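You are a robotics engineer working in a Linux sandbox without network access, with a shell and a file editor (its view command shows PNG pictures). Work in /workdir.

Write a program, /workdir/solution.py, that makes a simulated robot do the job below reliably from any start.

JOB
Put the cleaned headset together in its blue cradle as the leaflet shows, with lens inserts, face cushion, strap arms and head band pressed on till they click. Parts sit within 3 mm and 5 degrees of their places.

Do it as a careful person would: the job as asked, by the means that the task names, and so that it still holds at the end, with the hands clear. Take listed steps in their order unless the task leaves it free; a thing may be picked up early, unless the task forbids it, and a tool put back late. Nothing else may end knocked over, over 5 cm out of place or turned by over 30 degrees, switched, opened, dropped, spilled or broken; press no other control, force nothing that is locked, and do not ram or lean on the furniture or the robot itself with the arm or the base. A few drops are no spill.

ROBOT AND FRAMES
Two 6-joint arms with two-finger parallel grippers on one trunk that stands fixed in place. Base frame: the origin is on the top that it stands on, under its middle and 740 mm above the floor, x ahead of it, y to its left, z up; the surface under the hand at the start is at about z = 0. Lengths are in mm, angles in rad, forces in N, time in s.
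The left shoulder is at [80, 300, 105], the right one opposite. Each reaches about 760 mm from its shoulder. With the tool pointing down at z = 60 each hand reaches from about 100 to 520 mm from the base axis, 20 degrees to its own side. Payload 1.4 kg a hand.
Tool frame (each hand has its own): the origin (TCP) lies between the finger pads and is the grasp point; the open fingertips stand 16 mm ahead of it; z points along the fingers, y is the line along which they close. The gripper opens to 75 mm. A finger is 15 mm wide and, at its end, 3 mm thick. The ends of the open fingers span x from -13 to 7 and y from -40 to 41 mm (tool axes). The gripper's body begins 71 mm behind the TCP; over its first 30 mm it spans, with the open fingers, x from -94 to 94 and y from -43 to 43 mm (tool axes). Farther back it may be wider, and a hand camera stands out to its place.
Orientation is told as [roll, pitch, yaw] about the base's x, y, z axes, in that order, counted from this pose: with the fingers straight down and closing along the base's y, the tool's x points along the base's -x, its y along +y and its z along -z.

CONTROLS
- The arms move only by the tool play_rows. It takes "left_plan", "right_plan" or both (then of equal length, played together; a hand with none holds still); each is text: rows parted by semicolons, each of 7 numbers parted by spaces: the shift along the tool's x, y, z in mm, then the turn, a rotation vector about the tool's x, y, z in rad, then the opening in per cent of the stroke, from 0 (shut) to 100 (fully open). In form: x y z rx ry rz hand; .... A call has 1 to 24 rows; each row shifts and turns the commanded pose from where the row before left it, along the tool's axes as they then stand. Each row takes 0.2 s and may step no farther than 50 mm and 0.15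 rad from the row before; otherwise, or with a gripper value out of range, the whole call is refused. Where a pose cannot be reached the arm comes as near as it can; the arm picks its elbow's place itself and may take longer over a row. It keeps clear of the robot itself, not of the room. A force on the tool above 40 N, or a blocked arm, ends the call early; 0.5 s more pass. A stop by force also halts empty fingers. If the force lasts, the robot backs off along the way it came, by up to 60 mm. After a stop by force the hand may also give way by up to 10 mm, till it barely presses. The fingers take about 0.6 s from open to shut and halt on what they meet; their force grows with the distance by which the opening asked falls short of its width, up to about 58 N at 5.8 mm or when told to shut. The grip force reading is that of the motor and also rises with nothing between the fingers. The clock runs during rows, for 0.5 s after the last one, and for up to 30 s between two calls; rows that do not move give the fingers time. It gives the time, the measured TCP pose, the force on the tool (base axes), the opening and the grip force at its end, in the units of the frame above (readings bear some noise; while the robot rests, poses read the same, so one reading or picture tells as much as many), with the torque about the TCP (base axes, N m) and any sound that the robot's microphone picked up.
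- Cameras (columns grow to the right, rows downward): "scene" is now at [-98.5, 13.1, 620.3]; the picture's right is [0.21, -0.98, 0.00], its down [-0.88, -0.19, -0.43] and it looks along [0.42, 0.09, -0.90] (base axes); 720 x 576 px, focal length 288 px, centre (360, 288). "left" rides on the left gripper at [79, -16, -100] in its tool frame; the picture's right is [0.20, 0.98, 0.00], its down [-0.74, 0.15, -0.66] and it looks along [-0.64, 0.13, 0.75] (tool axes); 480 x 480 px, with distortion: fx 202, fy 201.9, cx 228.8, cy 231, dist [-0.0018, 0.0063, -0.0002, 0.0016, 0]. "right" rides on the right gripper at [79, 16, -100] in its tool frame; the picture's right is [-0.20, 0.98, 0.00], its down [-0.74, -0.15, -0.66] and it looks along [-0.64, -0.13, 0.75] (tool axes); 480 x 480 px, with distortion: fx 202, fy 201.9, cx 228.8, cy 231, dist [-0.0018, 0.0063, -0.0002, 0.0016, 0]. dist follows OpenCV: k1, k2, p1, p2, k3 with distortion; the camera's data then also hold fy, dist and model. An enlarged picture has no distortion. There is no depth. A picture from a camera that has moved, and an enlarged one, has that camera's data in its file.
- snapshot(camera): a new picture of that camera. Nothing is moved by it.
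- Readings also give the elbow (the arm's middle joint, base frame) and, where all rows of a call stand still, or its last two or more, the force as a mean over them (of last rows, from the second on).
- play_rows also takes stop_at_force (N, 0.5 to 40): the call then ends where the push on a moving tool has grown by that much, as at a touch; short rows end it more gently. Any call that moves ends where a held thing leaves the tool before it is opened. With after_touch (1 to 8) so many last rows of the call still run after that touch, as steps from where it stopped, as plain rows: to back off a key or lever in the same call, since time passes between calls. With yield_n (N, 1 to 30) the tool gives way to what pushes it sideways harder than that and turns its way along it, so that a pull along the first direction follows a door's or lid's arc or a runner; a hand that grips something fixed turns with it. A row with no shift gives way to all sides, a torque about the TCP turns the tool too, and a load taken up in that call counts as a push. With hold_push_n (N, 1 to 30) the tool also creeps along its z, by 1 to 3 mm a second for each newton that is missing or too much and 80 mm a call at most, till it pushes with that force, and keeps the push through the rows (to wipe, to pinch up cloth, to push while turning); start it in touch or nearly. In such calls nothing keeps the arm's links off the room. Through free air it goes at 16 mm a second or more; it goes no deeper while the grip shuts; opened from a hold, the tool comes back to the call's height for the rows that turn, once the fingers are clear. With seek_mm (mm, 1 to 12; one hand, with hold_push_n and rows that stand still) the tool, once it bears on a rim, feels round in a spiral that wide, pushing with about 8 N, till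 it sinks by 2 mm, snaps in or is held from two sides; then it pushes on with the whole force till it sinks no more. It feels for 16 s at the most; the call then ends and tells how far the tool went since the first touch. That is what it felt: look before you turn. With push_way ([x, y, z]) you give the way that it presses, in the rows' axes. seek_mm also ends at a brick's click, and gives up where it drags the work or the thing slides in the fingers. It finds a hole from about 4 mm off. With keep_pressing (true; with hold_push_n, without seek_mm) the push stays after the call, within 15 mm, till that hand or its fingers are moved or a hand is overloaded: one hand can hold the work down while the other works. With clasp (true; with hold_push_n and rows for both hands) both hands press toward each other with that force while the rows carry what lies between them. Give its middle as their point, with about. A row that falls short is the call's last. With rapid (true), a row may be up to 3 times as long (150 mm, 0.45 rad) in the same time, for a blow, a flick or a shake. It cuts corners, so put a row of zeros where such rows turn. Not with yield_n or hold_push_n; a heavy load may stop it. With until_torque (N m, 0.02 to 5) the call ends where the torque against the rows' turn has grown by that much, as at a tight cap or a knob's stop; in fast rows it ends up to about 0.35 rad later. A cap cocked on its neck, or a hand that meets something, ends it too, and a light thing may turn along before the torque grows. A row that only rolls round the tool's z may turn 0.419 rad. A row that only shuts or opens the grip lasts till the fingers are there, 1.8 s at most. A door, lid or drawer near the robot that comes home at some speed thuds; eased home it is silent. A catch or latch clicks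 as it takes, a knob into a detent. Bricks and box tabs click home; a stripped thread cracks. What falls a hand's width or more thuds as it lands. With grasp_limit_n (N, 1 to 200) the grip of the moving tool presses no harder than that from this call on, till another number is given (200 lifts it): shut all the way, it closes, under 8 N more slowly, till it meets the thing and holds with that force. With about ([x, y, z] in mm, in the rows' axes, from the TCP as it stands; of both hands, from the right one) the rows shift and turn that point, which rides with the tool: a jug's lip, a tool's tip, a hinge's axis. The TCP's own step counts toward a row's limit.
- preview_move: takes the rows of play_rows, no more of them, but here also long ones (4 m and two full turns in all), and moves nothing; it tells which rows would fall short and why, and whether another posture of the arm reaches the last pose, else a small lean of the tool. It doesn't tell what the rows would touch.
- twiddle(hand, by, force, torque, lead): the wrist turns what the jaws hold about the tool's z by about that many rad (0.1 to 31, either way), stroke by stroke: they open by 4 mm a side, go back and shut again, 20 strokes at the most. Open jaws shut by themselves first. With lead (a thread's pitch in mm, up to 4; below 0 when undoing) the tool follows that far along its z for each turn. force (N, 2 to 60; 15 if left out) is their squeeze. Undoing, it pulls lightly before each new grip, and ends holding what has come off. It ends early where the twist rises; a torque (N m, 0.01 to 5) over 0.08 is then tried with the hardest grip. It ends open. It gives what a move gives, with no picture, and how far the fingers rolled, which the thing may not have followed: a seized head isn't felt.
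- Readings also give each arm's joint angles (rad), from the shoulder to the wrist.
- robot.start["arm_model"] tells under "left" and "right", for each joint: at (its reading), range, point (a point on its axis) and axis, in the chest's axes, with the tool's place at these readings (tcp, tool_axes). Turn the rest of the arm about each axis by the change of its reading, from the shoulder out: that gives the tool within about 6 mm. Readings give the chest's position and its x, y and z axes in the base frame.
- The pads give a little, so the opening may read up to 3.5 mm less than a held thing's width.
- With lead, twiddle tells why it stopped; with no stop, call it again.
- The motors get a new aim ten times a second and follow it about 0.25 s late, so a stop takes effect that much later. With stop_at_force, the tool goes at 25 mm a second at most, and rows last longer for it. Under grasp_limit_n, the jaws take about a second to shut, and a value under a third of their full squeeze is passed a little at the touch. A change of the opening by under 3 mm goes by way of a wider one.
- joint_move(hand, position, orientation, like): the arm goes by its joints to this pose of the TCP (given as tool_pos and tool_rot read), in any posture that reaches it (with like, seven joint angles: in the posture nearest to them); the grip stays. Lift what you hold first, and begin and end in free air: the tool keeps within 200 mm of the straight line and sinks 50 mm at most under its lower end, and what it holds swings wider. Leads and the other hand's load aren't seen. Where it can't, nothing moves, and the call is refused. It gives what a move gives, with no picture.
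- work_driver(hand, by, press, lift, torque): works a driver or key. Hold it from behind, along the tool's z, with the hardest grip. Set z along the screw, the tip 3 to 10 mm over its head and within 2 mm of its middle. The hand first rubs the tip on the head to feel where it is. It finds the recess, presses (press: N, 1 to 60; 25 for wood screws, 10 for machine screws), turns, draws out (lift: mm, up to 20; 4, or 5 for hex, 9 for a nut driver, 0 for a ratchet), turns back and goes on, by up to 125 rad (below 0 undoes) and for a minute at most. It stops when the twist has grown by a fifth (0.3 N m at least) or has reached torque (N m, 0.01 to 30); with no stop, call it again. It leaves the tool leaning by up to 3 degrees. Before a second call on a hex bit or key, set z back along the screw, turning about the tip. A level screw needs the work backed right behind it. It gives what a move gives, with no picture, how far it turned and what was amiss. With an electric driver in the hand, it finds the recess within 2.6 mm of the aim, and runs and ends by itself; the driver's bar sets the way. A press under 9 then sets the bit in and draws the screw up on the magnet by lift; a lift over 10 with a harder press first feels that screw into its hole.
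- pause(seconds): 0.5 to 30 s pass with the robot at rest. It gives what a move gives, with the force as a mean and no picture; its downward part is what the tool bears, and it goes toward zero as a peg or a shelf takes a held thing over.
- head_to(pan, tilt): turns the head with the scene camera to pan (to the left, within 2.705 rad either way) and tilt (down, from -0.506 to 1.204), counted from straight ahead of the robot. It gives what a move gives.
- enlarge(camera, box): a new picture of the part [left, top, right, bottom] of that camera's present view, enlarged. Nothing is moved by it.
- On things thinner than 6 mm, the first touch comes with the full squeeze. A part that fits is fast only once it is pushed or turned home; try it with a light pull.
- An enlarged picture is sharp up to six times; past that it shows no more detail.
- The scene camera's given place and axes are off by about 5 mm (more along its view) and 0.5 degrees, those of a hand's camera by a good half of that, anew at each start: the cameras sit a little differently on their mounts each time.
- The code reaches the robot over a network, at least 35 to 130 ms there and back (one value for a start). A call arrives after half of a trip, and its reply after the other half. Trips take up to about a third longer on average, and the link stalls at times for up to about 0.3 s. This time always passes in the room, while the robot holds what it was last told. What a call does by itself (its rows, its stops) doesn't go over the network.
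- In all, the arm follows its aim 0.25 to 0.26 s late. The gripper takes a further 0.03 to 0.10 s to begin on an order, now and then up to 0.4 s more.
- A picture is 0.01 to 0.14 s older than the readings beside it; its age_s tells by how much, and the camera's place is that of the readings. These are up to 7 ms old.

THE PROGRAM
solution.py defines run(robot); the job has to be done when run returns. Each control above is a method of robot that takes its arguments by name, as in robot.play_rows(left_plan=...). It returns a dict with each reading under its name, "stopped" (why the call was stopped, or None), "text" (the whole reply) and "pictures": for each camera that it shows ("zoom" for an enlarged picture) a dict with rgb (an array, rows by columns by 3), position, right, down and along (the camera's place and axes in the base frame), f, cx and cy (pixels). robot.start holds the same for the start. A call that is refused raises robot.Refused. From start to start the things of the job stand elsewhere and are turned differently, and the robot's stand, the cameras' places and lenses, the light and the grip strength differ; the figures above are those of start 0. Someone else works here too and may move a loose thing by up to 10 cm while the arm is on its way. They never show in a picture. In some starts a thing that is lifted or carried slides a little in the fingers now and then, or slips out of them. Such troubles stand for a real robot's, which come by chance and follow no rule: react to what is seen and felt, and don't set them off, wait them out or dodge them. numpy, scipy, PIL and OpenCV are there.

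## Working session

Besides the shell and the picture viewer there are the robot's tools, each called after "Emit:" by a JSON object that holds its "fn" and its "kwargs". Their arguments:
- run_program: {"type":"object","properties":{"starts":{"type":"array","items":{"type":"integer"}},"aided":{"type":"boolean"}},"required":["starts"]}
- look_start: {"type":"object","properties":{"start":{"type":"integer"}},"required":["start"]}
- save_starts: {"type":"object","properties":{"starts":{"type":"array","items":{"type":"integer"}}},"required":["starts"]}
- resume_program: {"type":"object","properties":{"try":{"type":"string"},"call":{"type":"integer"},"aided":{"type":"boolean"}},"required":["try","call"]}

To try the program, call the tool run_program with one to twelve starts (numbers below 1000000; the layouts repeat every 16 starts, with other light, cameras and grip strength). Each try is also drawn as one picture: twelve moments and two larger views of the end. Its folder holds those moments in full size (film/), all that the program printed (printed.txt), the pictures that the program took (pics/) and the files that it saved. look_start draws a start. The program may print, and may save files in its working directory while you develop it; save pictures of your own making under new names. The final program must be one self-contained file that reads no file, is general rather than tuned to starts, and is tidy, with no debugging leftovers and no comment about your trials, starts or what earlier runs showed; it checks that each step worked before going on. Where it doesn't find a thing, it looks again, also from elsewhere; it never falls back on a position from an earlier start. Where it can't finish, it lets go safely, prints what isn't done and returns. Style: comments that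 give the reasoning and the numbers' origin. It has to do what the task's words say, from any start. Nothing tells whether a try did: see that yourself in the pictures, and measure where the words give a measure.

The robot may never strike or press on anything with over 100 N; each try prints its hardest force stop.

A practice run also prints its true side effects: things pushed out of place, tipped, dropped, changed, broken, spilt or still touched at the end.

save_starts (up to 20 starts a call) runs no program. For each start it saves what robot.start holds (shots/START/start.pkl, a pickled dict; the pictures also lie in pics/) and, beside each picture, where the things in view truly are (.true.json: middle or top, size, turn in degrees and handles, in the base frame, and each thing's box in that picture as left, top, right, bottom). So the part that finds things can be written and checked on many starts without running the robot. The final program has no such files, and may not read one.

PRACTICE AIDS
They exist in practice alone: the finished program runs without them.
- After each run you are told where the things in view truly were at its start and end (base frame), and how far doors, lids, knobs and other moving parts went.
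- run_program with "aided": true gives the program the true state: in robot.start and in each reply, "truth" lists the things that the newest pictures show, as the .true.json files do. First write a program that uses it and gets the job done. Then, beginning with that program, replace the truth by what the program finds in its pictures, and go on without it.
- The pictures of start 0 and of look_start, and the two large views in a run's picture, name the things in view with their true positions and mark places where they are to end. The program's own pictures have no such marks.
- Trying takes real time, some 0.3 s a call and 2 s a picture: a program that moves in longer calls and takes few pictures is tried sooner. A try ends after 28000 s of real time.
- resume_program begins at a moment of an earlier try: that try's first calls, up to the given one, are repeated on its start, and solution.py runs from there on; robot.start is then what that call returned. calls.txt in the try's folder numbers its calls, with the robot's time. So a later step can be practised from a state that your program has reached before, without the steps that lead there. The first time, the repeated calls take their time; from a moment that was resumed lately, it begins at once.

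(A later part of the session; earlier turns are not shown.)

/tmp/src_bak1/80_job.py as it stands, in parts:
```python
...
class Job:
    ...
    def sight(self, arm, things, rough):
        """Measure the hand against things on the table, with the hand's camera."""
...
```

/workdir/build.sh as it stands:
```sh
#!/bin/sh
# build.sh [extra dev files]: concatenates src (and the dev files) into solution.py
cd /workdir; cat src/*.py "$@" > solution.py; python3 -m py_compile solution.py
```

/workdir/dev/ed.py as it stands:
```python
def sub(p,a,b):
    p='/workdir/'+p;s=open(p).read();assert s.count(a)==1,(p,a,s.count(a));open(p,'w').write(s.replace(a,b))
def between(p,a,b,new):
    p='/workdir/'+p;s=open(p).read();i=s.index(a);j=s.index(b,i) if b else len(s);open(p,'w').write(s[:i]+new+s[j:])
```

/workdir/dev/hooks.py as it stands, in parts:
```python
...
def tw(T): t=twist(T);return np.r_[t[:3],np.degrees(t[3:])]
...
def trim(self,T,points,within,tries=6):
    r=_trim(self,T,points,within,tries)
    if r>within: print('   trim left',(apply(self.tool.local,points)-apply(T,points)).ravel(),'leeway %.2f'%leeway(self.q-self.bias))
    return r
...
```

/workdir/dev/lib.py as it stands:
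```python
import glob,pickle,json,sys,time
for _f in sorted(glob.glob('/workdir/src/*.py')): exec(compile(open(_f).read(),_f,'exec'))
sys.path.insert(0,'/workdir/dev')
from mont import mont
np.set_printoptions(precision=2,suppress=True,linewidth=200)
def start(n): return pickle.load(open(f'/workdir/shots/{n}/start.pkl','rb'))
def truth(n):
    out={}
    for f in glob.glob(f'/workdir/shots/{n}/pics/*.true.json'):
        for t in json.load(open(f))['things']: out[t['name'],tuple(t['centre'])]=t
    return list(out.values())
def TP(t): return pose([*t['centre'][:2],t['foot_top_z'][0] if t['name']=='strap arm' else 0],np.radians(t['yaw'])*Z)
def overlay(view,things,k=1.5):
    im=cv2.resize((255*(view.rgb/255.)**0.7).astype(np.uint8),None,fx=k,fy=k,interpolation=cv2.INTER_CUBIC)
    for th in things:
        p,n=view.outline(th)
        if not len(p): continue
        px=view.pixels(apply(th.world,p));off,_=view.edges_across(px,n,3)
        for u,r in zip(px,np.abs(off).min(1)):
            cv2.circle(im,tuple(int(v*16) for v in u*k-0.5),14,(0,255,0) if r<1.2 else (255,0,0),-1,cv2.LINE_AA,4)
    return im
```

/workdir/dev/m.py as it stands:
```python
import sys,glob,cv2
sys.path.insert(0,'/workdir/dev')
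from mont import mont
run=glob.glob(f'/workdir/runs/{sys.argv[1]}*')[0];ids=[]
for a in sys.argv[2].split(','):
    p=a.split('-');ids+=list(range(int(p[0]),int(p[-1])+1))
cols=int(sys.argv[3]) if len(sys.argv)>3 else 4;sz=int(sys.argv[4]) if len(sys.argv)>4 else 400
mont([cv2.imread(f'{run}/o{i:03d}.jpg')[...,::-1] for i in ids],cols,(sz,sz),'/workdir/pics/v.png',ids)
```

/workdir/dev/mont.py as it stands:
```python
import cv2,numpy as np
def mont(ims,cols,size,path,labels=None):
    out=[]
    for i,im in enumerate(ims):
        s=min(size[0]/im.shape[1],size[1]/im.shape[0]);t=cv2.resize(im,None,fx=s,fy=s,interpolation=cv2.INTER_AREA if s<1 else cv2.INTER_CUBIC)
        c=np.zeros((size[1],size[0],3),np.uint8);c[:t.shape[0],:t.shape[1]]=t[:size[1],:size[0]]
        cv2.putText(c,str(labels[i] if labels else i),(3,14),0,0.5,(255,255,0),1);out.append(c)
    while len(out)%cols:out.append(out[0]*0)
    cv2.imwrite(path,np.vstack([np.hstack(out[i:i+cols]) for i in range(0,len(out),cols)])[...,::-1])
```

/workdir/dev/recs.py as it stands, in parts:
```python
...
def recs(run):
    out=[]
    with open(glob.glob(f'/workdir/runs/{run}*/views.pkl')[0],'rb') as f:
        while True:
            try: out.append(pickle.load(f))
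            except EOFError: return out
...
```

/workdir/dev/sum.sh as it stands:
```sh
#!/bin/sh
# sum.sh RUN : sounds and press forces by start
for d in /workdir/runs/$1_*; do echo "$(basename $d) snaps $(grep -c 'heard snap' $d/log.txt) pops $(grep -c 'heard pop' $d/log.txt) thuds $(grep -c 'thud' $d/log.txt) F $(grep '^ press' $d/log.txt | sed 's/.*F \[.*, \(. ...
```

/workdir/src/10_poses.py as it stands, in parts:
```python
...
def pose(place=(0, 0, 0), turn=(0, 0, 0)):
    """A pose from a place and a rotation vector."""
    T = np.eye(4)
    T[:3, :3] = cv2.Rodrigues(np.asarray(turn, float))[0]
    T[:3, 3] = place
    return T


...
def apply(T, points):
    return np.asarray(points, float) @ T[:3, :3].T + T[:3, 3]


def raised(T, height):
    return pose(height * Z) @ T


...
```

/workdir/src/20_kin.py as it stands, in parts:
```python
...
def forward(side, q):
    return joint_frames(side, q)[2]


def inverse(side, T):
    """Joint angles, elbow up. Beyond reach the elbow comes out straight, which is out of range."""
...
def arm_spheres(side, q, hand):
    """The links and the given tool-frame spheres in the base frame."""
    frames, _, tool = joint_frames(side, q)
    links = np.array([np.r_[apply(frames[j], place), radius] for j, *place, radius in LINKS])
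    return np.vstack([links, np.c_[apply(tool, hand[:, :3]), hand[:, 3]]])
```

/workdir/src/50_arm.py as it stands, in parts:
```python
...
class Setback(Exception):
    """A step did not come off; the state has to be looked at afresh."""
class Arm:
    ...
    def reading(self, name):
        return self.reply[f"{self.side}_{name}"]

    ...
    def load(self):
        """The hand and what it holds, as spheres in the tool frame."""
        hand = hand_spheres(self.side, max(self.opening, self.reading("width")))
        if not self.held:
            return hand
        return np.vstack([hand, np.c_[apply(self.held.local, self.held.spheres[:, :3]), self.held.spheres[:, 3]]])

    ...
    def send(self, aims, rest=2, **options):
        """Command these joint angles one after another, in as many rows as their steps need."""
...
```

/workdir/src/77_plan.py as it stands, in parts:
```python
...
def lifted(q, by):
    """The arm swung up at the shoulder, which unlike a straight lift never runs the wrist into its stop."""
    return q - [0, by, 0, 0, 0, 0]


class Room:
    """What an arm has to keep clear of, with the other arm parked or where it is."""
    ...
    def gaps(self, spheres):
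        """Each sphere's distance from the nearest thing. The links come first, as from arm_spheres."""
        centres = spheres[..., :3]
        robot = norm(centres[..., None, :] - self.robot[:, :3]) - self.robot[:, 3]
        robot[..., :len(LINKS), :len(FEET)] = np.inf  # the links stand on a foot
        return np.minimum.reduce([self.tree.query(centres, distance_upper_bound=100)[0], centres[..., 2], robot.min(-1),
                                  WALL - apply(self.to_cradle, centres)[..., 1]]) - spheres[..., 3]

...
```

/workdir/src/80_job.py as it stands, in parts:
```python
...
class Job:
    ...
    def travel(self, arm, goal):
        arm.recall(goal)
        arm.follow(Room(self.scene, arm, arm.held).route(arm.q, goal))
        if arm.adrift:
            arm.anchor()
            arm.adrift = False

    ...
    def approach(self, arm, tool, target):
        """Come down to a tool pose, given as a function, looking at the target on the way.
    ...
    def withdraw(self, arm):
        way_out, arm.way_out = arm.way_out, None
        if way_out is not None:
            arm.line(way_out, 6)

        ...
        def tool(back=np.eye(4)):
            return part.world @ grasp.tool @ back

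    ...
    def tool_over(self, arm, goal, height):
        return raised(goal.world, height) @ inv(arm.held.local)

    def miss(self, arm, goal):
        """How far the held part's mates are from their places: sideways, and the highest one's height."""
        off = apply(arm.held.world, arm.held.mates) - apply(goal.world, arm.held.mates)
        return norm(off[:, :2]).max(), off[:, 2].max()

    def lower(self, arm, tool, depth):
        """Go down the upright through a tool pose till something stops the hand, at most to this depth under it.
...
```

```bash
cd /workdir; grep -n "== strap" runs/023_start18/log.txt; sed -n '/== strap/,/did not slip on/p' runs/023_start18/log.txt | head -32 | cut -c1-200; python3 dev/m.py 023_start18 80-83,88-93 5 320
```

```text
116:== strap arm [ 274.2 -118.8  -92.8] right w 6 lean 34 seat [301.5  58.8  23.1 -89.9] t 322.1 real 528
169:== strap arm [278.5 -63.5 -92. ] left w 6 lean 28 seat [300.4 241.4  23.1 -89.6] t 517.0 real 838
== strap arm [ 274.2 -118.8  -92.8] right w 6 lean 34 seat [301.5  58.8  23.1 -89.9] t 322.1 real 528
  sight [77]  1 blo84 arm98 arm91 | [ 0.6  0.8 -1.4 -0.7 -0.1  0.3] 
  sight [78]  1 blo83 arm92 arm93 | [ 0.2  0.5 -0.6  0.1  0.1 -0.1] 
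  sight [79]  1 blo80 arm94 arm86 | [ 0.1  1.1 -0.7 -0.  -0.  -0. ] 
 held 4.9 off plan [-0.9 -0.4 -0.6 -0.  -0.4  1. ]
  feel [80]  2 arm99 | [0. 0. 0. 0. 0. 0.] [-0.2  0.4  0.3 -0.4 -0.8 -1.1]
  sight [81]  2 arm92 cra96 vis0 blo78 cus98 ins73 fra100 | [ 1.7 -0.9 -2.1 -0.5  0.1  0.3] [-0. -0. -0.  0.  0. -0.]
  sight [82]  2 arm87 cra97 vis96 blo97 cus96 ins78 ins92 fra100 | [ 0.   3.6 -0.5 -0.2 -0.  -0. ] [-0. -0. -0.  0.  0. -0.]
  sight [83]  2 arm89 cra97 vis96 blo91 cus96 ins85 ins92 fra93 | [-1.3  2.9 -0.4  0.1 -0.  -0.1] [-0.  0.  0. -0. -0.  0.]
   trim left [ 3.  25.3  0.9] leeway 0.35
  sight [84, 85]  3 cra95/98 vis88/75 blo88 cus89/97 ins85/88 ins90/89 fra93/93 arm92/0 | [-1.5  1.7  0.5 -0.2 -0.   0.1] [ 0.1 -0.1 -0.1 -0.9  0.4  0.1]
   miss 29.2 34.7 F [3.3, 9.9, 1.9]
   trim left [ 3.9 28.   3.1] leeway 0.35
  sight [86, 87]  3 cra95/98 vis90/75 blo92 cus89/96 ins88/0 ins87/89 fra92/95 arm90/0 | [ 0.1  0.4 -0.2 -0.1  0.1  0.1] [-0.1  0.1  0.1 -0.1  0.4 -0. ]
   miss 29.1 36.2 F [3.8, 11.3, 1.1]
   trim left [ 3.  28.6  3.8] leeway 0.34
  sight [88, 89]  3 cra95/97 vis88/74 blo91 cus92/96 ins84/0 ins89/89 fra92/95 arm85/100 | [-0.2 -0.1 -0.2 -0.1  0.   0.1] [-0.1 -0.1  0.1 -0.1  0.   0.1]
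   miss 28.9 37.1 F [2.7, 9.8, 2.2]
   trim left [ 2.7 28.8  5.1] leeway 0.34
  sight [90, 91]  3 cra95/98 vis90/76 blo89 arm100 cus92/97 ins85/0 ins88/87 fra90/95 arm85/0 | [-0.5 -0.1  0.   0.  -0.  -0. ] [-0.1 -0.1  0.1 -0.   0.   0. ]
   miss 28.8 38.4 F [2.8, 6.4, -0.1]
   lowered to [-1.4 18.5 39.1] clicks False
  sight [92, 93]  2 cra97/97 vis89/74 blo89 cus90/97 ins83/0 ins87/89 fra87/95 arm90/0 | [ 0.2 -0.4 -0.9  0.1 -0.1  0. ] [-0.  -0.   0.1  0.   0.  -0. ]
   miss 28.2 40.2 F [-3.4, -6.1, -5.6]
 fit_on FAIL off [-28.2  -0.6  40.2   0.7   5.    0.7] F [-3.4, -6.1, -5.6] clicks False t 406.1
the strap arm did not slip on
== strap arm [278.5 -63.5 -92. ] left w 6 lean 28 seat [300.4 241.4  23.1 -89.6] t 517.0 real 838
  sight [113]  1 cra96 blo81 arm96 | [-0.4  3.3  2.8 -0.7 -0.2  0.5] 
  sight [114]  1 blo77 arm92 | [ 1.4 -1.   0.5 -0.2  0.2  0.2] 
  sight [115]  1 cra98 blo76 arm91 | [-0.2 -1.  -0.2  0.1 -0.   0. ] 
 held 4.9 off plan [ 0.  -0.6  0.4  0.3  0.3  0.7]
  feel [116]  2 arm99 | [0. 0. 0. 0. 0. 0.] [ 0.3  0.7  0.2 -0.3 -0.4 -0.4]
```

View /workdir/pics/v.png

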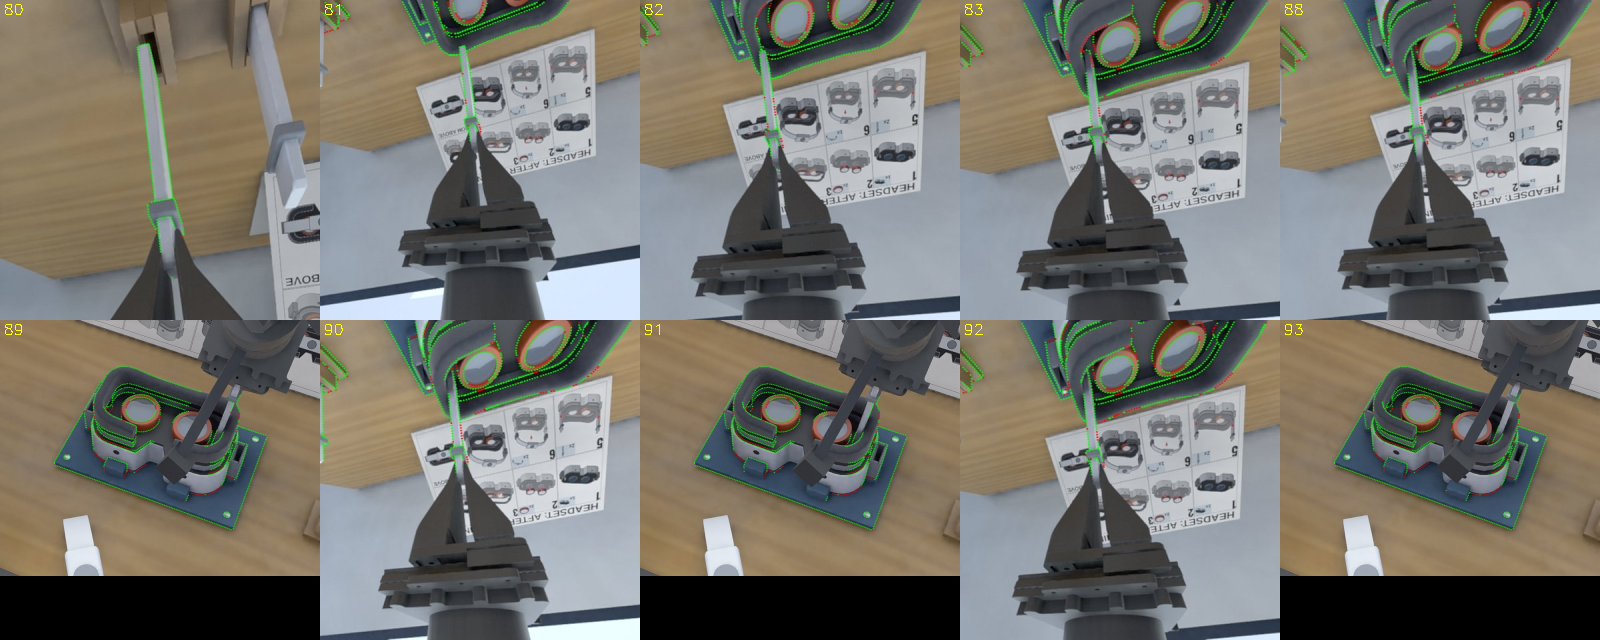

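```bash
cd /workdir; cat > /tmp/c.py <<'E'
exec(open('/workdir/dev/recs.py').read())
np.set_printoptions(precision=0)
def show(run,side,ns):
    R={r['n']:r for r in recs(run)};prev=None
    for n in ns:
        d=R[n]['arms'][side];q=d['motors'];T=forward(side,q)
        s=f"{run} {n} lag {1000*(d['cmd']-q)}"
        if prev is not None:
            dz=(T-forward(side,prev))[2,3];want=inverse(side,raised(forward(side,prev),dz))
            s+=f" moved {1000*(q-prev)} straight would be {1000*(want-prev)} tcp {(T-forward(side,prev))[:3,3]}"
        print(s);prev=q
show('023_start46','left',[25,26,27,29,31])
show('023_start18','right',[97,98,99,101])
show('023_start28','right',[81,82,84,86])
E
python3 /tmp/c.py; grep -h -B1 "lowered to" runs/023*/log.txt | grep -A1 "miss" | grep lowered | sed 's/.*\[\(.*\)\].*/\1/' | awk '{printf "%.1f ", sqrt($1*$1+$2*$2)}'
```

```text
023_start46 25 lag [ -8.  22. -11.  16. -12.  10.]
023_start46 26 lag [  4.  22.   8. -12.  15.  12.] moved [ 21.  16.  92. -83.   6.   9.] straight would be [  -0.    4.  111. -115.    0.   -0.] tcp [ -7.  -3. -29.]
023_start46 27 lag [  1.  10.   2. -22.  -7. -18.] moved [-1. 12.  0. -5. -5. -8.] straight would be [ -0.   1.  14. -15.   0.   0.] tcp [ 0. -1. -4.]
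023_start46 29 lag [  1.   7.   5. -10.  -8.  13.] moved [ 0.  3. -2.  2. -6. 25.] straight would be [ 0.  0.  1. -1.  0. -0.] tcp [ 0. -1. -0.]
023_start46 31 lag [  6.   8.  26. -24.  17. -11.] moved [ 13.  -1.  17. -37.  29.  -5.] straight would be [  0.   2.  17. -19.   0.   0.] tcp [ 2. -3. -5.]
023_start18 97 lag [-12. -24.   1. -13. -18.   8.]
023_start18 98 lag [ -9. -31.  15. -23. -13.  14.] moved [  -6.  -63.  215. -160.   -5.    3.] straight would be [   0.  -58.  207. -149.   -0.    0.] tcp [  2.  -0. -28.]
023_start18 99 lag [ -4.  14. -17.  -4.  -5.  11.] moved [-1. 10. -3. -3. -1. 23.] straight would be [  0.  -4.  18. -14.   0.   0.] tcp [ 1.  3. -3.]
023_start18 101 lag [ -4.  -7.  24. -36. -15.  18.] moved [  0. -38.  79. -56.  -3. -32.] straight would be [  0.  -7.  31. -24.   0.   0.] tcp [-2. -4. -5.]
023_start28 81 lag [ -7. -32.  24. -30. -12. -13.]
023_start28 82 lag [ -2. -16.  10.   3.  23.  -6.] moved [-1. -1.  1.  4.  9. -5.] straight would be [-0.  0. -1.  1.  0.  0.] tcp [ 1. -2.  0.]
023_start28 84 lag [ -1. -30.   7.   5.   9.   8.] moved [-0. -3.  3. -1.  5.  2.] straight would be [-0.  0. -2.  2.  0. -0.] tcp [ 0. -1.  0.]
023_start28 86 lag [  1.  18.  30. -40.  23.   8.] moved [  9.   4.  29. -25.  13.   5.] straight would be [  0.   0.  32. -32.   0.   0.] tcp [-2. -0. -8.]
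0.9 0.5 0.4 0.5 0.6 2.9 0.7 1.1 0.6 1.2 18.6 3.2 0.8 0.5 0.9 1.0 0.5 1.7 0.3 1.3 1.8 0.8 0.4 0.6 0.6 0.2 0.3 1.2 0.7 0.8 0.3 0.5 0.2 0.9 2.5 0.1 1.7 1.0 1.0 1.6 0.6 0.8 0.2 0.3 0.5 0.7 0.9 1.0 0.4 1.0 0.2 0.5 0.7 0.7 1.8 0.2 0.2 0.2 0.3 0.4 0.7 0.4 3.4 0.5 1.5 0.4 1.2 1.3 1.9 
```

```bash
cd /workdir; cat > /tmp/e.py <<'E'
exec(open('/workdir/dev/ed.py').read())
between('src/80_job.py','    def approach(self','    def withdraw(self','''    def approach(self, arm, tool, target):
        """Come down to a tool pose, given as a function, looking at the target on the way.

        Before the first look the hand may be 25 mm from where it is read, so that is taken 30 mm clear of everything.
        """
        room, q = Room(self.scene, arm, arm.held), inverse(arm.side, tool())
        lift = max(np.arange(0.06, 0.45, 0.03),
                   key=lambda by: min(room.gaps(arm_spheres(arm.side, lifted(q, by), arm.load())).min(), 30) - 10 * by)
        self.travel(arm, lifted(q, lift))
        arm.way_out = arm.tool.local
        for doubt, end in ((7, lift / 2), (2, 0)) if lift > 0.13 else ((7, 0),):
            if target:
                self.scene.sight(arm, target, doubt)
            arm.follow(np.linspace(arm.q, lifted(inverse(arm.side, tool()), end), 6)[1:])

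''')
between('src/80_job.py','        scene.sight(arm, target, 2)\n        arm.way_out = self.tool_over','        if not arm.latched:\n            scene.sight','''        scene.sight(arm, target, 2)
        for _ in range(4):
            if arm.trim(self.tool_over(arm, goal, goal.entry + 3), apply(part.local, part.mates), 0.7) > 5:
                raise Setback(f"something keeps the {part.name} from its place")
            scene.sight(arm, target, 1, True)
            if self.miss(arm, goal)[0] < 1:  # the guides' chamfers take up about 2 mm
                break
        arm.way_out = self.tool_over(arm, goal, goal.entry + 8)
        # Till the guides have it, it goes down turned as it is: a joint that stands still adds no scatter.
        shift = (apply(goal.world, part.mates) - apply(part.world, part.mates)).mean(0)
        self.lower(arm, pose(shift + (goal.entry - 3) * Z) @ arm.tool.local, 0)
        self.lower(arm, self.tool_over(arm, goal, height), 0)
''')
E
python3 /tmp/e.py
cat > dev/drop.py <<'E'


# ===== development: drop a part once, early in its carry
_follow=Arm.follow
DROP=dict(names=None,done=set())
def follow(self,path,free=True):
    if DROP['names'] is None:
        k=int(abs(self.robot.start['left_tool_pos'][0]*10+self.robot.start['right_tool_pos'][2]*10))
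        DROP['rng']=np.random.default_rng(k);DROP['names']=WANT_DROP
    p=self.held
    if p and p.name in DROP['names'] and p.name not in DROP['done'] and len(path)>7:
        DROP['done'].add(p.name);k=int(DROP['rng'].integers(4,min(12,len(path)-2)))
        _follow(self,path[:k],free);print('DROP',p.name,tw(p.world)[:3].round())
        self.opening=min(self.reading('width')+6,75);self.send([path[k]],rest=3);self.opening=0;self.send([],rest=4)
        raise Setback('the held thing left the tool')
    _follow(self,path,free)
Arm.follow=follow
E
echo "WANT_DROP=('strap arm',)" > /tmp/want.py; ./build.sh dev/hooks.py dev/drop.py /tmp/want.py
```

```text
(no output)
```

```bash
cd /workdir; sed -i "s/DROP\['names'\]=WANT_DROP/DROP['names']=WANT_DROP[k%len(WANT_DROP)]/" dev/drop.py; echo "WANT_DROP=[('strap arm','head band'),('head band',),('strap arm','head band')]" > /tmp/want.py; ./build.sh dev/hooks.py dev/drop.py /tmp/want.py
```

```text
(no output)
```

Emit:
{"fn": "run_program", "kwargs": {"starts": [0,1,2,3,4,5,6,7,8,10,12,13]}}

```text
start 0: the program ran to its end; ended at 698 s after 397 calls; force stops 0; side effects: none; picture: runs/024_start0/film.png
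truly, at the start (base frame, mm): spacer frame middle [132.0, 483.0, 5.0], turned -82.0 degrees; lens insert middle [431.0, 120.0, 7.0], turned 28.0 degrees; strap arm middle [171.0, 19.0, 68.0], turned -74.0 degrees; lens insert middle [443.0, 390.0, 7.0], turned -99.0 degrees; strap arm middle [186.0, -35.0, 68.0], turned -74.0 degrees; face cushion middle [417.0, -82.0, 16.0], turned -87.0 degrees; head band middle [452.0, -280.0, 46.0], turned 147.0 degrees; headset visor middle [310.0, 150.0, 39.0], turned -90.0 degrees; leaflet middle [596.0, 79.0, 133.0], turned -84.0 degrees; slotted block middle [179.0, -8.0, 15.0], turned -74.0 degrees
truly, at the end (base frame, mm): spacer frame middle [309.0, 150.0, 58.0], turned -90.0 degrees; lens insert middle [314.0, 182.0, 60.0], turned 38.0 degrees; strap arm middle [309.0, 241.0, 83.0], turned -90.0 degrees; lens insert middle [314.0, 118.0, 60.0], turned -150.0 degrees; strap arm middle [310.0, 59.0, 83.0], turned -90.0 degrees; face cushion middle [310.0, 150.0, 79.0], turned -90.0 degrees; head band middle [310.0, 150.0, 167.0], turned 90.0 degrees; headset visor middle [310.0, 150.0, 39.0], turned -90.0 degrees; slotted block middle [179.0, -10.0, 15.0], turned -74.0 degrees; leaflet middle [596.0, 79.0, 133.0], turned -84.0 degrees
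the lens insert is not seen where it should be
DROP head band [ 465. -220.  139.]
the held thing left the tool
The headset is together. | t 698.2 real 1045

start 1: the program ran to its end; ended at 510 s after 317 calls; force stops 0; side effects: none; picture: runs/024_start1/film.png
truly, at the start (base frame, mm): spacer frame middle [411.0, 316.0, 5.0], turned 29.0 degrees; lens insert middle [162.0, 84.0, 7.0], turned -31.0 degrees; strap arm middle [229.0, -105.0, 68.0], turned -96.0 degrees; lens insert middle [453.0, 78.0, 7.0], turned -104.0 degrees; strap arm middle [223.0, -161.0, 68.0], turned -96.0 degrees; face cushion middle [363.0, -153.0, 16.0], turned 176.0 degrees; head band middle [365.0, -351.0, 46.0], turned -16.0 degrees; slotted block middle [226.0, -133.0, 15.0], turned -96.0 degrees; headset visor middle [310.0, 50.0, 39.0], turned -90.0 degrees; leaflet middle [619.0, 50.0, 133.0], turned -90.0 degrees
truly, at the end (base frame, mm): spacer frame middle [310.0, 51.0, 58.0], turned -90.0 degrees; lens insert middle [314.0, 82.0, 60.0], turned 160.0 degrees; strap arm middle [310.0, 142.0, 83.0], turned -91.0 degrees; lens insert middle [314.0, 18.0, 60.0], turned 159.0 degrees; strap arm middle [309.0, -41.0, 83.0], turned -90.0 degrees; face cushion middle [310.0, 51.0, 79.0], turned -90.0 degrees; head band middle [310.0, 51.0, 167.0], turned 90.0 degrees; slotted block middle [226.0, -133.0, 15.0], turned -96.0 degrees; headset visor middle [310.0, 51.0, 39.0], turned -90.0 degrees
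DROP head band [ 401. -247.   80.]
the held thing left the tool
The headset is together. | t 510.1 real 791

start 2: the program ran to its end; ended at 1070 s after 533 calls; force stops 0; side effects: none; picture: runs/024_start2/film.png
truly, at the start (base frame, mm): spacer frame middle [416.0, 542.0, 5.0], turned 115.0 degrees; lens insert middle [227.0, 297.0, 7.0], turned 149.0 degrees; strap arm middle [288.0, -64.0, 68.0], turned -93.0 degrees; lens insert middle [386.0, 397.0, 7.0], turned 97.0 degrees; strap arm middle [285.0, -120.0, 68.0], turned -93.0 degrees; face cushion middle [392.0, -130.0, 16.0], turned -90.0 degrees; head band middle [93.0, 147.0, 46.0], turned 34.0 degrees; headset visor middle [310.0, 150.0, 39.0], turned -90.0 degrees; leaflet middle [566.0, 171.0, 133.0], turned -91.0 degrees; slotted block middle [287.0, -92.0, 15.0], turned -93.0 degrees
truly, at the end (base frame, mm): spacer frame middle [310.0, 150.0, 58.0], turned -90.0 degrees; lens insert middle [314.0, 182.0, 60.0], turned 40.0 degrees; strap arm middle [288.0, -64.0, 68.0], turned -92.0 degrees; lens insert middle [314.0, 118.0, 60.0], turned 130.0 degrees; strap arm middle [269.0, -131.0, 77.0], turned -91.0 degrees; face cushion middle [310.0, 150.0, 79.0], turned -90.0 degrees; head band middle [93.0, 147.0, 46.0], turned 34.0 degrees; headset visor middle [310.0, 150.0, 39.0], turned -90.0 degrees; slotted block middle [288.0, -92.0, 15.0], turned -92.0 degrees; leaflet middle [566.0, 171.0, 133.0], turned -91.0 degrees
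DROP strap arm [ 291. -118.  146.]
the held thing left the tool
the strap arm is not seen where it should be
the strap arm is not seen where it should be
not found: strap arm
Not fitted: strap arm, strap arm, head band | t 1070.1 real 2034

start 3: the program ran to its end; ended at 654 s after 381 calls; force stops 0; side effects: none; picture: runs/024_start3/film.png
truly, at the start (base frame, mm): spacer frame middle [401.0, 264.0, 5.0], turned -5.0 degrees; lens insert middle [138.0, 7.0, 7.0], turned -5.0 degrees; strap arm middle [184.0, -175.0, 68.0], turned -76.0 degrees; lens insert middle [241.0, 143.0, 7.0], turned -136.0 degrees; strap arm middle [198.0, -229.0, 68.0], turned -76.0 degrees; face cushion middle [453.0, -195.0, 16.0], turned -81.0 degrees; head band middle [262.0, -351.0, 46.0], turned -162.0 degrees; slotted block middle [191.0, -202.0, 15.0], turned -76.0 degrees; headset visor middle [310.0, -50.0, 39.0], turned -90.0 degrees; leaflet middle [619.0, -50.0, 133.0], turned -90.0 degrees
truly, at the end (base frame, mm): spacer frame middle [310.0, -51.0, 58.0], turned -90.0 degrees; lens insert middle [314.0, -82.0, 60.0], turned 141.0 degrees; strap arm middle [310.0, 41.0, 83.0], turned -90.0 degrees; lens insert middle [314.0, -18.0, 60.0], turned 25.0 degrees; strap arm middle [310.0, -142.0, 83.0], turned -90.0 degrees; face cushion middle [310.0, -50.0, 79.0], turned -90.0 degrees; head band middle [310.0, -50.0, 167.0], turned 90.0 degrees; slotted block middle [191.0, -201.0, 15.0], turned -76.0 degrees; headset visor middle [310.0, -50.0, 39.0], turned -90.0 degrees
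the lens insert is not seen where it should be
DROP head band [ 305. -313.   66.]
the held thing left the tool
The headset is together. | t 654.1 real 1007

start 4: the program ran to its end; ended at 1228 s after 600 calls; force stops 0; side effects: none; picture: runs/024_start4/film.png
truly, at the start (base frame, mm): spacer frame middle [418.0, 375.0, 5.0], turned -84.0 degrees; lens insert middle [438.0, 115.0, 7.0], turned 38.0 degrees; strap arm middle [243.0, -67.0, 68.0], turned -116.0 degrees; lens insert middle [242.0, 304.0, 7.0], turned -98.0 degrees; strap arm middle [218.0, -117.0, 68.0], turned -116.0 degrees; face cushion middle [405.0, -128.0, 16.0], turned -75.0 degrees; head band middle [396.0, -264.0, 46.0], turned -6.0 degrees; headset visor middle [310.0, 100.0, 39.0], turned -90.0 degrees; leaflet middle [607.0, 111.0, 133.0], turned -89.0 degrees; slotted block middle [231.0, -92.0, 15.0], turned -116.0 degrees
truly, at the end (base frame, mm): spacer frame middle [310.0, 100.0, 58.0], turned -90.0 degrees; lens insert middle [314.0, 68.0, 60.0], turned -170.0 degrees; strap arm middle [244.0, -64.0, 68.0], turned -116.0 degrees; lens insert middle [314.0, 132.0, 60.0], turned -109.0 degrees; strap arm middle [210.0, -59.0, 13.0], turned 155.0 degrees; face cushion middle [310.0, 100.0, 79.0], turned -90.0 degrees; head band middle [396.0, -264.0, 46.0], turned -6.0 degrees; headset visor middle [310.0, 100.0, 39.0], turned -90.0 degrees; slotted block middle [231.0, -92.0, 15.0], turned -116.0 degrees; leaflet middle [607.0, 111.0, 133.0], turned -89.0 degrees
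the spacer frame is not seen where it should be
DROP strap arm [ 236. -102.  165.]
the held thing left the tool
the strap arm cannot be brought to its place
the strap arm cannot be brought to its place
the strap arm cannot be brought to its place
the strap arm cannot be brought to its place
the strap arm cannot be brought to its place
the strap arm cannot be brought to its place
the strap arm cannot be brought to its place
the strap arm cannot be brought to its place
the strap arm cannot be brought to its place
the strap arm will not go on, and the later parts must wait for it
Not fitted: strap arm, strap arm, head band | t 1214.7 real 2278

start 5: the program ran to its end; ended at 865 s after 495 calls; force stops 0; side effects: none; picture: runs/024_start5/film.png
truly, at the start (base frame, mm): spacer frame middle [180.0, 483.0, 5.0], turned 4.0 degrees; lens insert middle [321.0, 507.0, 7.0], turned 125.0 degrees; strap arm middle [225.0, 42.0, 68.0], turned -54.0 degrees; lens insert middle [400.0, 566.0, 7.0], turned 72.0 degrees; strap arm middle [258.0, -3.0, 68.0], turned -54.0 degrees; face cushion middle [253.0, -205.0, 16.0], turned 30.0 degrees; head band middle [427.0, 8.0, 46.0], turned 73.0 degrees; slotted block middle [242.0, 20.0, 15.0], turned -54.0 degrees; headset visor middle [310.0, 250.0, 39.0], turned -90.0 degrees
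truly, at the end (base frame, mm): spacer frame middle [310.0, 251.0, 58.0], turned -91.0 degrees; lens insert middle [314.0, 218.0, 60.0], turned 130.0 degrees; strap arm middle [311.0, 342.0, 83.0], turned -90.0 degrees; lens insert middle [314.0, 282.0, 60.0], turned 64.0 degrees; strap arm middle [309.0, 159.0, 83.0], turned -91.0 degrees; face cushion middle [310.0, 250.0, 79.0], turned -91.0 degrees; head band middle [310.0, 250.0, 167.0], turned -90.0 degrees; headset visor middle [310.0, 250.0, 39.0], turned -90.0 degrees; slotted block middle [243.0, 18.0, 15.0], turned -54.0 degrees; leaflet middle [612.0, 320.0, 133.0], turned -90.0 degrees
DROP strap arm [263.  -6. 110.]
the held thing left the tool
the strap arm sticks too high on its guides to be let go
DROP head band [434.   9. 155.]
the held thing left the tool
The headset is together. | t 865.4 real 1317

start 6: the program ran to its end; ended at 1423 s after 697 calls; force stops 0; side effects: none; picture: runs/024_start6/film.png
truly, at the start (base frame, mm): spacer frame middle [353.0, 350.0, 5.0], turned -121.0 degrees; lens insert middle [167.0, 162.0, 7.0], turned 108.0 degrees; strap arm middle [204.0, -42.0, 68.0], turned -103.0 degrees; lens insert middle [185.0, 249.0, 7.0], turned 33.0 degrees; strap arm middle [191.0, -97.0, 68.0], turned -103.0 degrees; face cushion middle [442.0, -71.0, 16.0], turned -75.0 degrees; head band middle [366.0, -213.0, 46.0], turned -8.0 degrees; headset visor middle [310.0, 100.0, 39.0], turned -90.0 degrees; leaflet middle [619.0, 100.0, 133.0], turned -90.0 degrees; slotted block middle [198.0, -69.0, 15.0], turned -103.0 degrees
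truly, at the end (base frame, mm): spacer frame middle [310.0, 100.0, 58.0], turned -90.0 degrees; lens insert middle [314.0, 132.0, 60.0], turned 85.0 degrees; strap arm middle [310.0, 9.0, 83.0], turned -90.0 degrees; lens insert middle [314.0, 68.0, 60.0], turned 50.0 degrees; strap arm middle [186.0, -80.0, 79.0], turned -103.0 degrees; face cushion middle [310.0, 100.0, 79.0], turned -90.0 degrees; head band middle [366.0, -213.0, 46.0], turned -8.0 degrees; headset visor middle [310.0, 100.0, 39.0], turned -90.0 degrees; slotted block middle [197.0, -72.0, 15.0], turned -103.0 degrees
the lens insert is not seen where it should be
DROP strap arm [ 204. -102.  124.]
the held thing left the tool
the strap arm is not seen where it should be
the strap arm is not seen where it should be
the strap arm is not seen where it should be
the strap arm is not seen where it should be
the strap arm is not seen where it should be
the strap arm is not seen where it should be
the strap arm is not seen where it should be
the strap arm is not seen where it should be
the strap arm will not go on, and the later parts must wait for it
Not fitted: strap arm, head band | t 1423.2 real 2332

start 7: the program ran to its end; ended at 936 s after 504 calls; force stops 0; side effects: none; picture: runs/024_start7/film.png
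truly, at the start (base frame, mm): spacer frame middle [225.0, 148.0, 5.0], turned 32.0 degrees; lens insert middle [514.0, -219.0, 7.0], turned -65.0 degrees; strap arm middle [489.0, -299.0, 68.0], turned -42.0 degrees; lens insert middle [222.0, -292.0, 7.0], turned 136.0 degrees; strap arm middle [531.0, -336.0, 68.0], turned -42.0 degrees; face cushion middle [486.0, -528.0, 16.0], turned 145.0 degrees; head band middle [328.0, -382.0, 46.0], turned 3.0 degrees; leaflet middle [543.0, 49.0, 133.0], turned -45.0 degrees
truly, at the end (base frame, mm): spacer frame middle [225.0, 148.0, 5.0], turned 32.0 degrees; lens insert middle [201.0, -37.0, 7.0], turned -177.0 degrees; strap arm middle [489.0, -299.0, 68.0], turned -42.0 degrees; lens insert middle [222.0, -292.0, 7.0], turned 136.0 degrees; strap arm middle [531.0, -336.0, 68.0], turned -42.0 degrees; face cushion middle [486.0, -528.0, 16.0], turned 145.0 degrees; head band middle [328.0, -382.0, 46.0], turned 3.0 degrees; headset visor middle [273.0, -146.0, 46.0], turned -21.0 degrees; slotted block middle [510.0, -318.0, 15.0], turned -42.0 degrees; leaflet middle [543.0, 49.0, 133.0], turned -45.0 degrees
the lens insert did not slip on
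the lens insert did not go home
right arm: stopped in row 1 (right hand): the held thing left the tool; the commanded pose is now the measured
the cradle is not seen where it should be
the cradle is not seen where it should be
the cradle is not seen where it should be
the cradle is not seen where it should be
the cradle is not seen where it should be
the cradle is not seen where it should be
the cradle is not seen where it should be
the cradle is not seen where it should be
the fingers do not get round the lens insert
the fingers do not get round the lens insert
the cradle is not seen where it should be
the cradle is not seen where it should be
the cradle is not seen where it should be
the cradle is not seen where it should be
the cradle is not seen where it should be
the cradle is not seen where it should be
the cradle is not seen where it should be
the cradle is not seen where it should be
the cradle is not seen where it should be
the cradle is not seen where it should be
the cradle is not seen where it should be
the cradle is not seen where it should be
the cradle is not seen where it should be
the cradle is not seen where it should be
the cradle is not seen where it should be
the cradle is not seen where it should be
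the lens insert will not go on, and the later parts must wait for it
Not fitted: lens insert, lens insert, spacer frame, face cushion, strap arm, strap arm, head band | t 935.8 real 1551

start 8: the program ran to its end; ended at 674 s after 379 calls; force stops 0; side effects: none; picture: runs/024_start8/film.png
truly, at the start (base frame, mm): spacer frame middle [306.0, 321.0, 5.0], turned 156.0 degrees; lens insert middle [403.0, 473.0, 7.0], turned -132.0 degrees; strap arm middle [187.0, 43.0, 68.0], turned -96.0 degrees; lens insert middle [200.0, 163.0, 7.0], turned -116.0 degrees; strap arm middle [181.0, -13.0, 68.0], turned -96.0 degrees; face cushion middle [406.0, -221.0, 16.0], turned 137.0 degrees; head band middle [241.0, -363.0, 46.0], turned 169.0 degrees; headset visor middle [310.0, 100.0, 39.0], turned -90.0 degrees; leaflet middle [602.0, 98.0, 133.0], turned -91.0 degrees; slotted block middle [184.0, 15.0, 15.0], turned -96.0 degrees
truly, at the end (base frame, mm): spacer frame middle [310.0, 99.0, 58.0], turned -90.0 degrees; lens insert middle [314.0, 132.0, 60.0], turned -128.0 degrees; strap arm middle [309.0, 191.0, 83.0], turned -89.0 degrees; lens insert middle [314.0, 68.0, 60.0], turned 99.0 degrees; strap arm middle [310.0, 8.0, 83.0], turned -90.0 degrees; face cushion middle [310.0, 100.0, 79.0], turned -90.0 degrees; head band middle [310.0, 100.0, 167.0], turned -90.0 degrees; headset visor middle [310.0, 100.0, 39.0], turned -90.0 degrees; slotted block middle [184.0, 12.0, 15.0], turned -96.0 degrees
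the strap arm is not seen where it should be
DROP head band [ 316. -285.   47.]
the held thing left the tool
The headset is together. | t 674.3 real 1028

start 10: the program ran to its end; ended at 1005 s after 499 calls; force stops 0; side effects: none; picture: runs/024_start10/film.png
truly, at the start (base frame, mm): spacer frame middle [410.0, 300.0, 5.0], turned -101.0 degrees; lens insert middle [460.0, 118.0, 7.0], turned -82.0 degrees; strap arm middle [316.0, -162.0, 68.0], turned -64.0 degrees; lens insert middle [191.0, 185.0, 7.0], turned 174.0 degrees; strap arm middle [341.0, -213.0, 68.0], turned -64.0 degrees; face cushion middle [435.0, -170.0, 16.0], turned -88.0 degrees; head band middle [369.0, -350.0, 46.0], turned 153.0 degrees; slotted block middle [328.0, -188.0, 15.0], turned -64.0 degrees; headset visor middle [310.0, 50.0, 39.0], turned -90.0 degrees; leaflet middle [619.0, 50.0, 133.0], turned -90.0 degrees
truly, at the end (base frame, mm): spacer frame middle [410.0, 300.0, 5.0], turned -101.0 degrees; lens insert middle [198.0, -107.0, 7.0], turned -166.0 degrees; strap arm middle [316.0, -162.0, 68.0], turned -64.0 degrees; lens insert middle [191.0, 185.0, 7.0], turned 174.0 degrees; strap arm middle [341.0, -213.0, 68.0], turned -64.0 degrees; face cushion middle [435.0, -170.0, 16.0], turned -88.0 degrees; head band middle [369.0, -350.0, 46.0], turned 153.0 degrees; slotted block middle [328.0, -188.0, 15.0], turned -64.0 degrees; headset visor middle [307.0, 39.0, 49.0], turned -97.0 degrees
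the lens insert is not seen where it should be
the lens insert did not go home
the cradle is not seen where it should be
the cradle is not seen where it should be
the cradle is not seen where it should be
the cradle is not seen where it should be
the cradle is not seen where it should be
the cradle is not seen where it should be
the cradle is not seen where it should be
the cradle is not seen where it should be
the cradle is not seen where it should be
the cradle is not seen where it should be
the cradle is not seen where it should be
the cradle is not seen where it should be
the cradle is not seen where it should be
the cradle is not seen where it should be
the cradle is not seen where it should be
the cradle is not seen where it should be
the cradle is not seen where it should be
the cradle is not seen where it should be
the cradle is not seen where it should be
the cradle is not seen where it should be
the cradle is not seen where it should be
the cradle is not seen where it should be
the cradle is not seen where it should be
the cradle is not seen where it should be
the cradle is not seen where it should be
the cradle is not seen where it should be
the cradle is not seen where it should be
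the cradle is not seen where it should be
the cradle is not seen where it should be
the cradle is not seen where it should be
the cradle is not seen where it should be
the cradle is not seen where it should be
the lens insert will not go on, and the later parts must wait for it
Not fitted: lens insert, lens insert, spacer frame, face cushion, strap arm, strap arm, head band | t 1004.6 real 1636

start 12: the program ran to its end; ended at 620 s after 382 calls; force stops 0; side effects: none; picture: runs/024_start12/film.png
truly, at the start (base frame, mm): spacer frame middle [387.0, 264.0, 5.0], turned -134.0 degrees; lens insert middle [240.0, 331.0, 7.0], turned 105.0 degrees; strap arm middle [393.0, -229.0, 68.0], turned -88.0 degrees; lens insert middle [132.0, 31.0, 7.0], turned 114.0 degrees; strap arm middle [394.0, -289.0, 68.0], turned -89.0 degrees; face cushion middle [427.0, -444.0, 16.0], turned 38.0 degrees; head band middle [150.0, -178.0, 46.0], turned -99.0 degrees; slotted block middle [394.0, -257.0, 15.0], turned -88.0 degrees; headset visor middle [310.0, -50.0, 39.0], turned -90.0 degrees; leaflet middle [617.0, -31.0, 133.0], turned -90.0 degrees
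truly, at the end (base frame, mm): spacer frame middle [309.0, -50.0, 58.0], turned -90.0 degrees; lens insert middle [314.0, -18.0, 60.0], turned 29.0 degrees; strap arm middle [310.0, 41.0, 83.0], turned -90.0 degrees; lens insert middle [313.0, -82.0, 60.0], turned -90.0 degrees; strap arm middle [309.0, -141.0, 83.0], turned -91.0 degrees; face cushion middle [310.0, -50.0, 79.0], turned -90.0 degrees; head band middle [310.0, -50.0, 167.0], turned -90.0 degrees; slotted block middle [396.0, -257.0, 15.0], turned -90.0 degrees; headset visor middle [310.0, -50.0, 39.0], turned -90.0 degrees
DROP head band [ 210. -165.   99.]
the held thing left the tool
The headset is together. | t 620.0 real 1006

start 13: the program ran to its end; ended at 1527 s after 736 calls; force stops 0; side effects: none; picture: runs/024_start13/film.png
truly, at the start (base frame, mm): spacer frame middle [234.0, 500.0, 5.0], turned 104.0 degrees; lens insert middle [361.0, 98.0, 7.0], turned 171.0 degrees; strap arm middle [256.0, -50.0, 68.0], turned -101.0 degrees; lens insert middle [62.0, 114.0, 7.0], turned -69.0 degrees; strap arm middle [246.0, -105.0, 68.0], turned -101.0 degrees; face cushion middle [368.0, -222.0, 16.0], turned 20.0 degrees; head band middle [409.0, -74.0, 46.0], turned -3.0 degrees; leaflet middle [512.0, 229.0, 133.0], turned -89.0 degrees; headset visor middle [260.0, 150.0, 39.0], turned -90.0 degrees; slotted block middle [251.0, -77.0, 15.0], turned -101.0 degrees
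truly, at the end (base frame, mm): spacer frame middle [260.0, 150.0, 58.0], turned -90.0 degrees; lens insert middle [264.0, 118.0, 60.0], turned 159.0 degrees; strap arm middle [260.0, 58.0, 83.0], turned -90.0 degrees; lens insert middle [264.0, 182.0, 60.0], turned -37.0 degrees; strap arm middle [241.0, -89.0, 79.0], turned -101.0 degrees; face cushion middle [260.0, 150.0, 79.0], turned -90.0 degrees; head band middle [409.0, -74.0, 46.0], turned -3.0 degrees; headset visor middle [260.0, 150.0, 39.0], turned -90.0 degrees; leaflet middle [512.0, 229.0, 133.0], turned -89.0 degrees; slotted block middle [251.0, -80.0, 15.0], turned -101.0 degrees
the lens insert is not seen where it should be
DROP strap arm [ 228. -115.  152.]
the held thing left the tool
the strap arm is not seen where it should be
the strap arm is not seen where it should be
the strap arm is not seen where it should be
the strap arm is not seen where it should be
the strap arm is not seen where it should be
the strap arm is not seen where it should be
the strap arm is not seen where it should be
the strap arm is not seen where it should be
the strap arm will not go on, and the later parts must wait for it
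Not fitted: strap arm, head band | t 1526.9 real 2443
```

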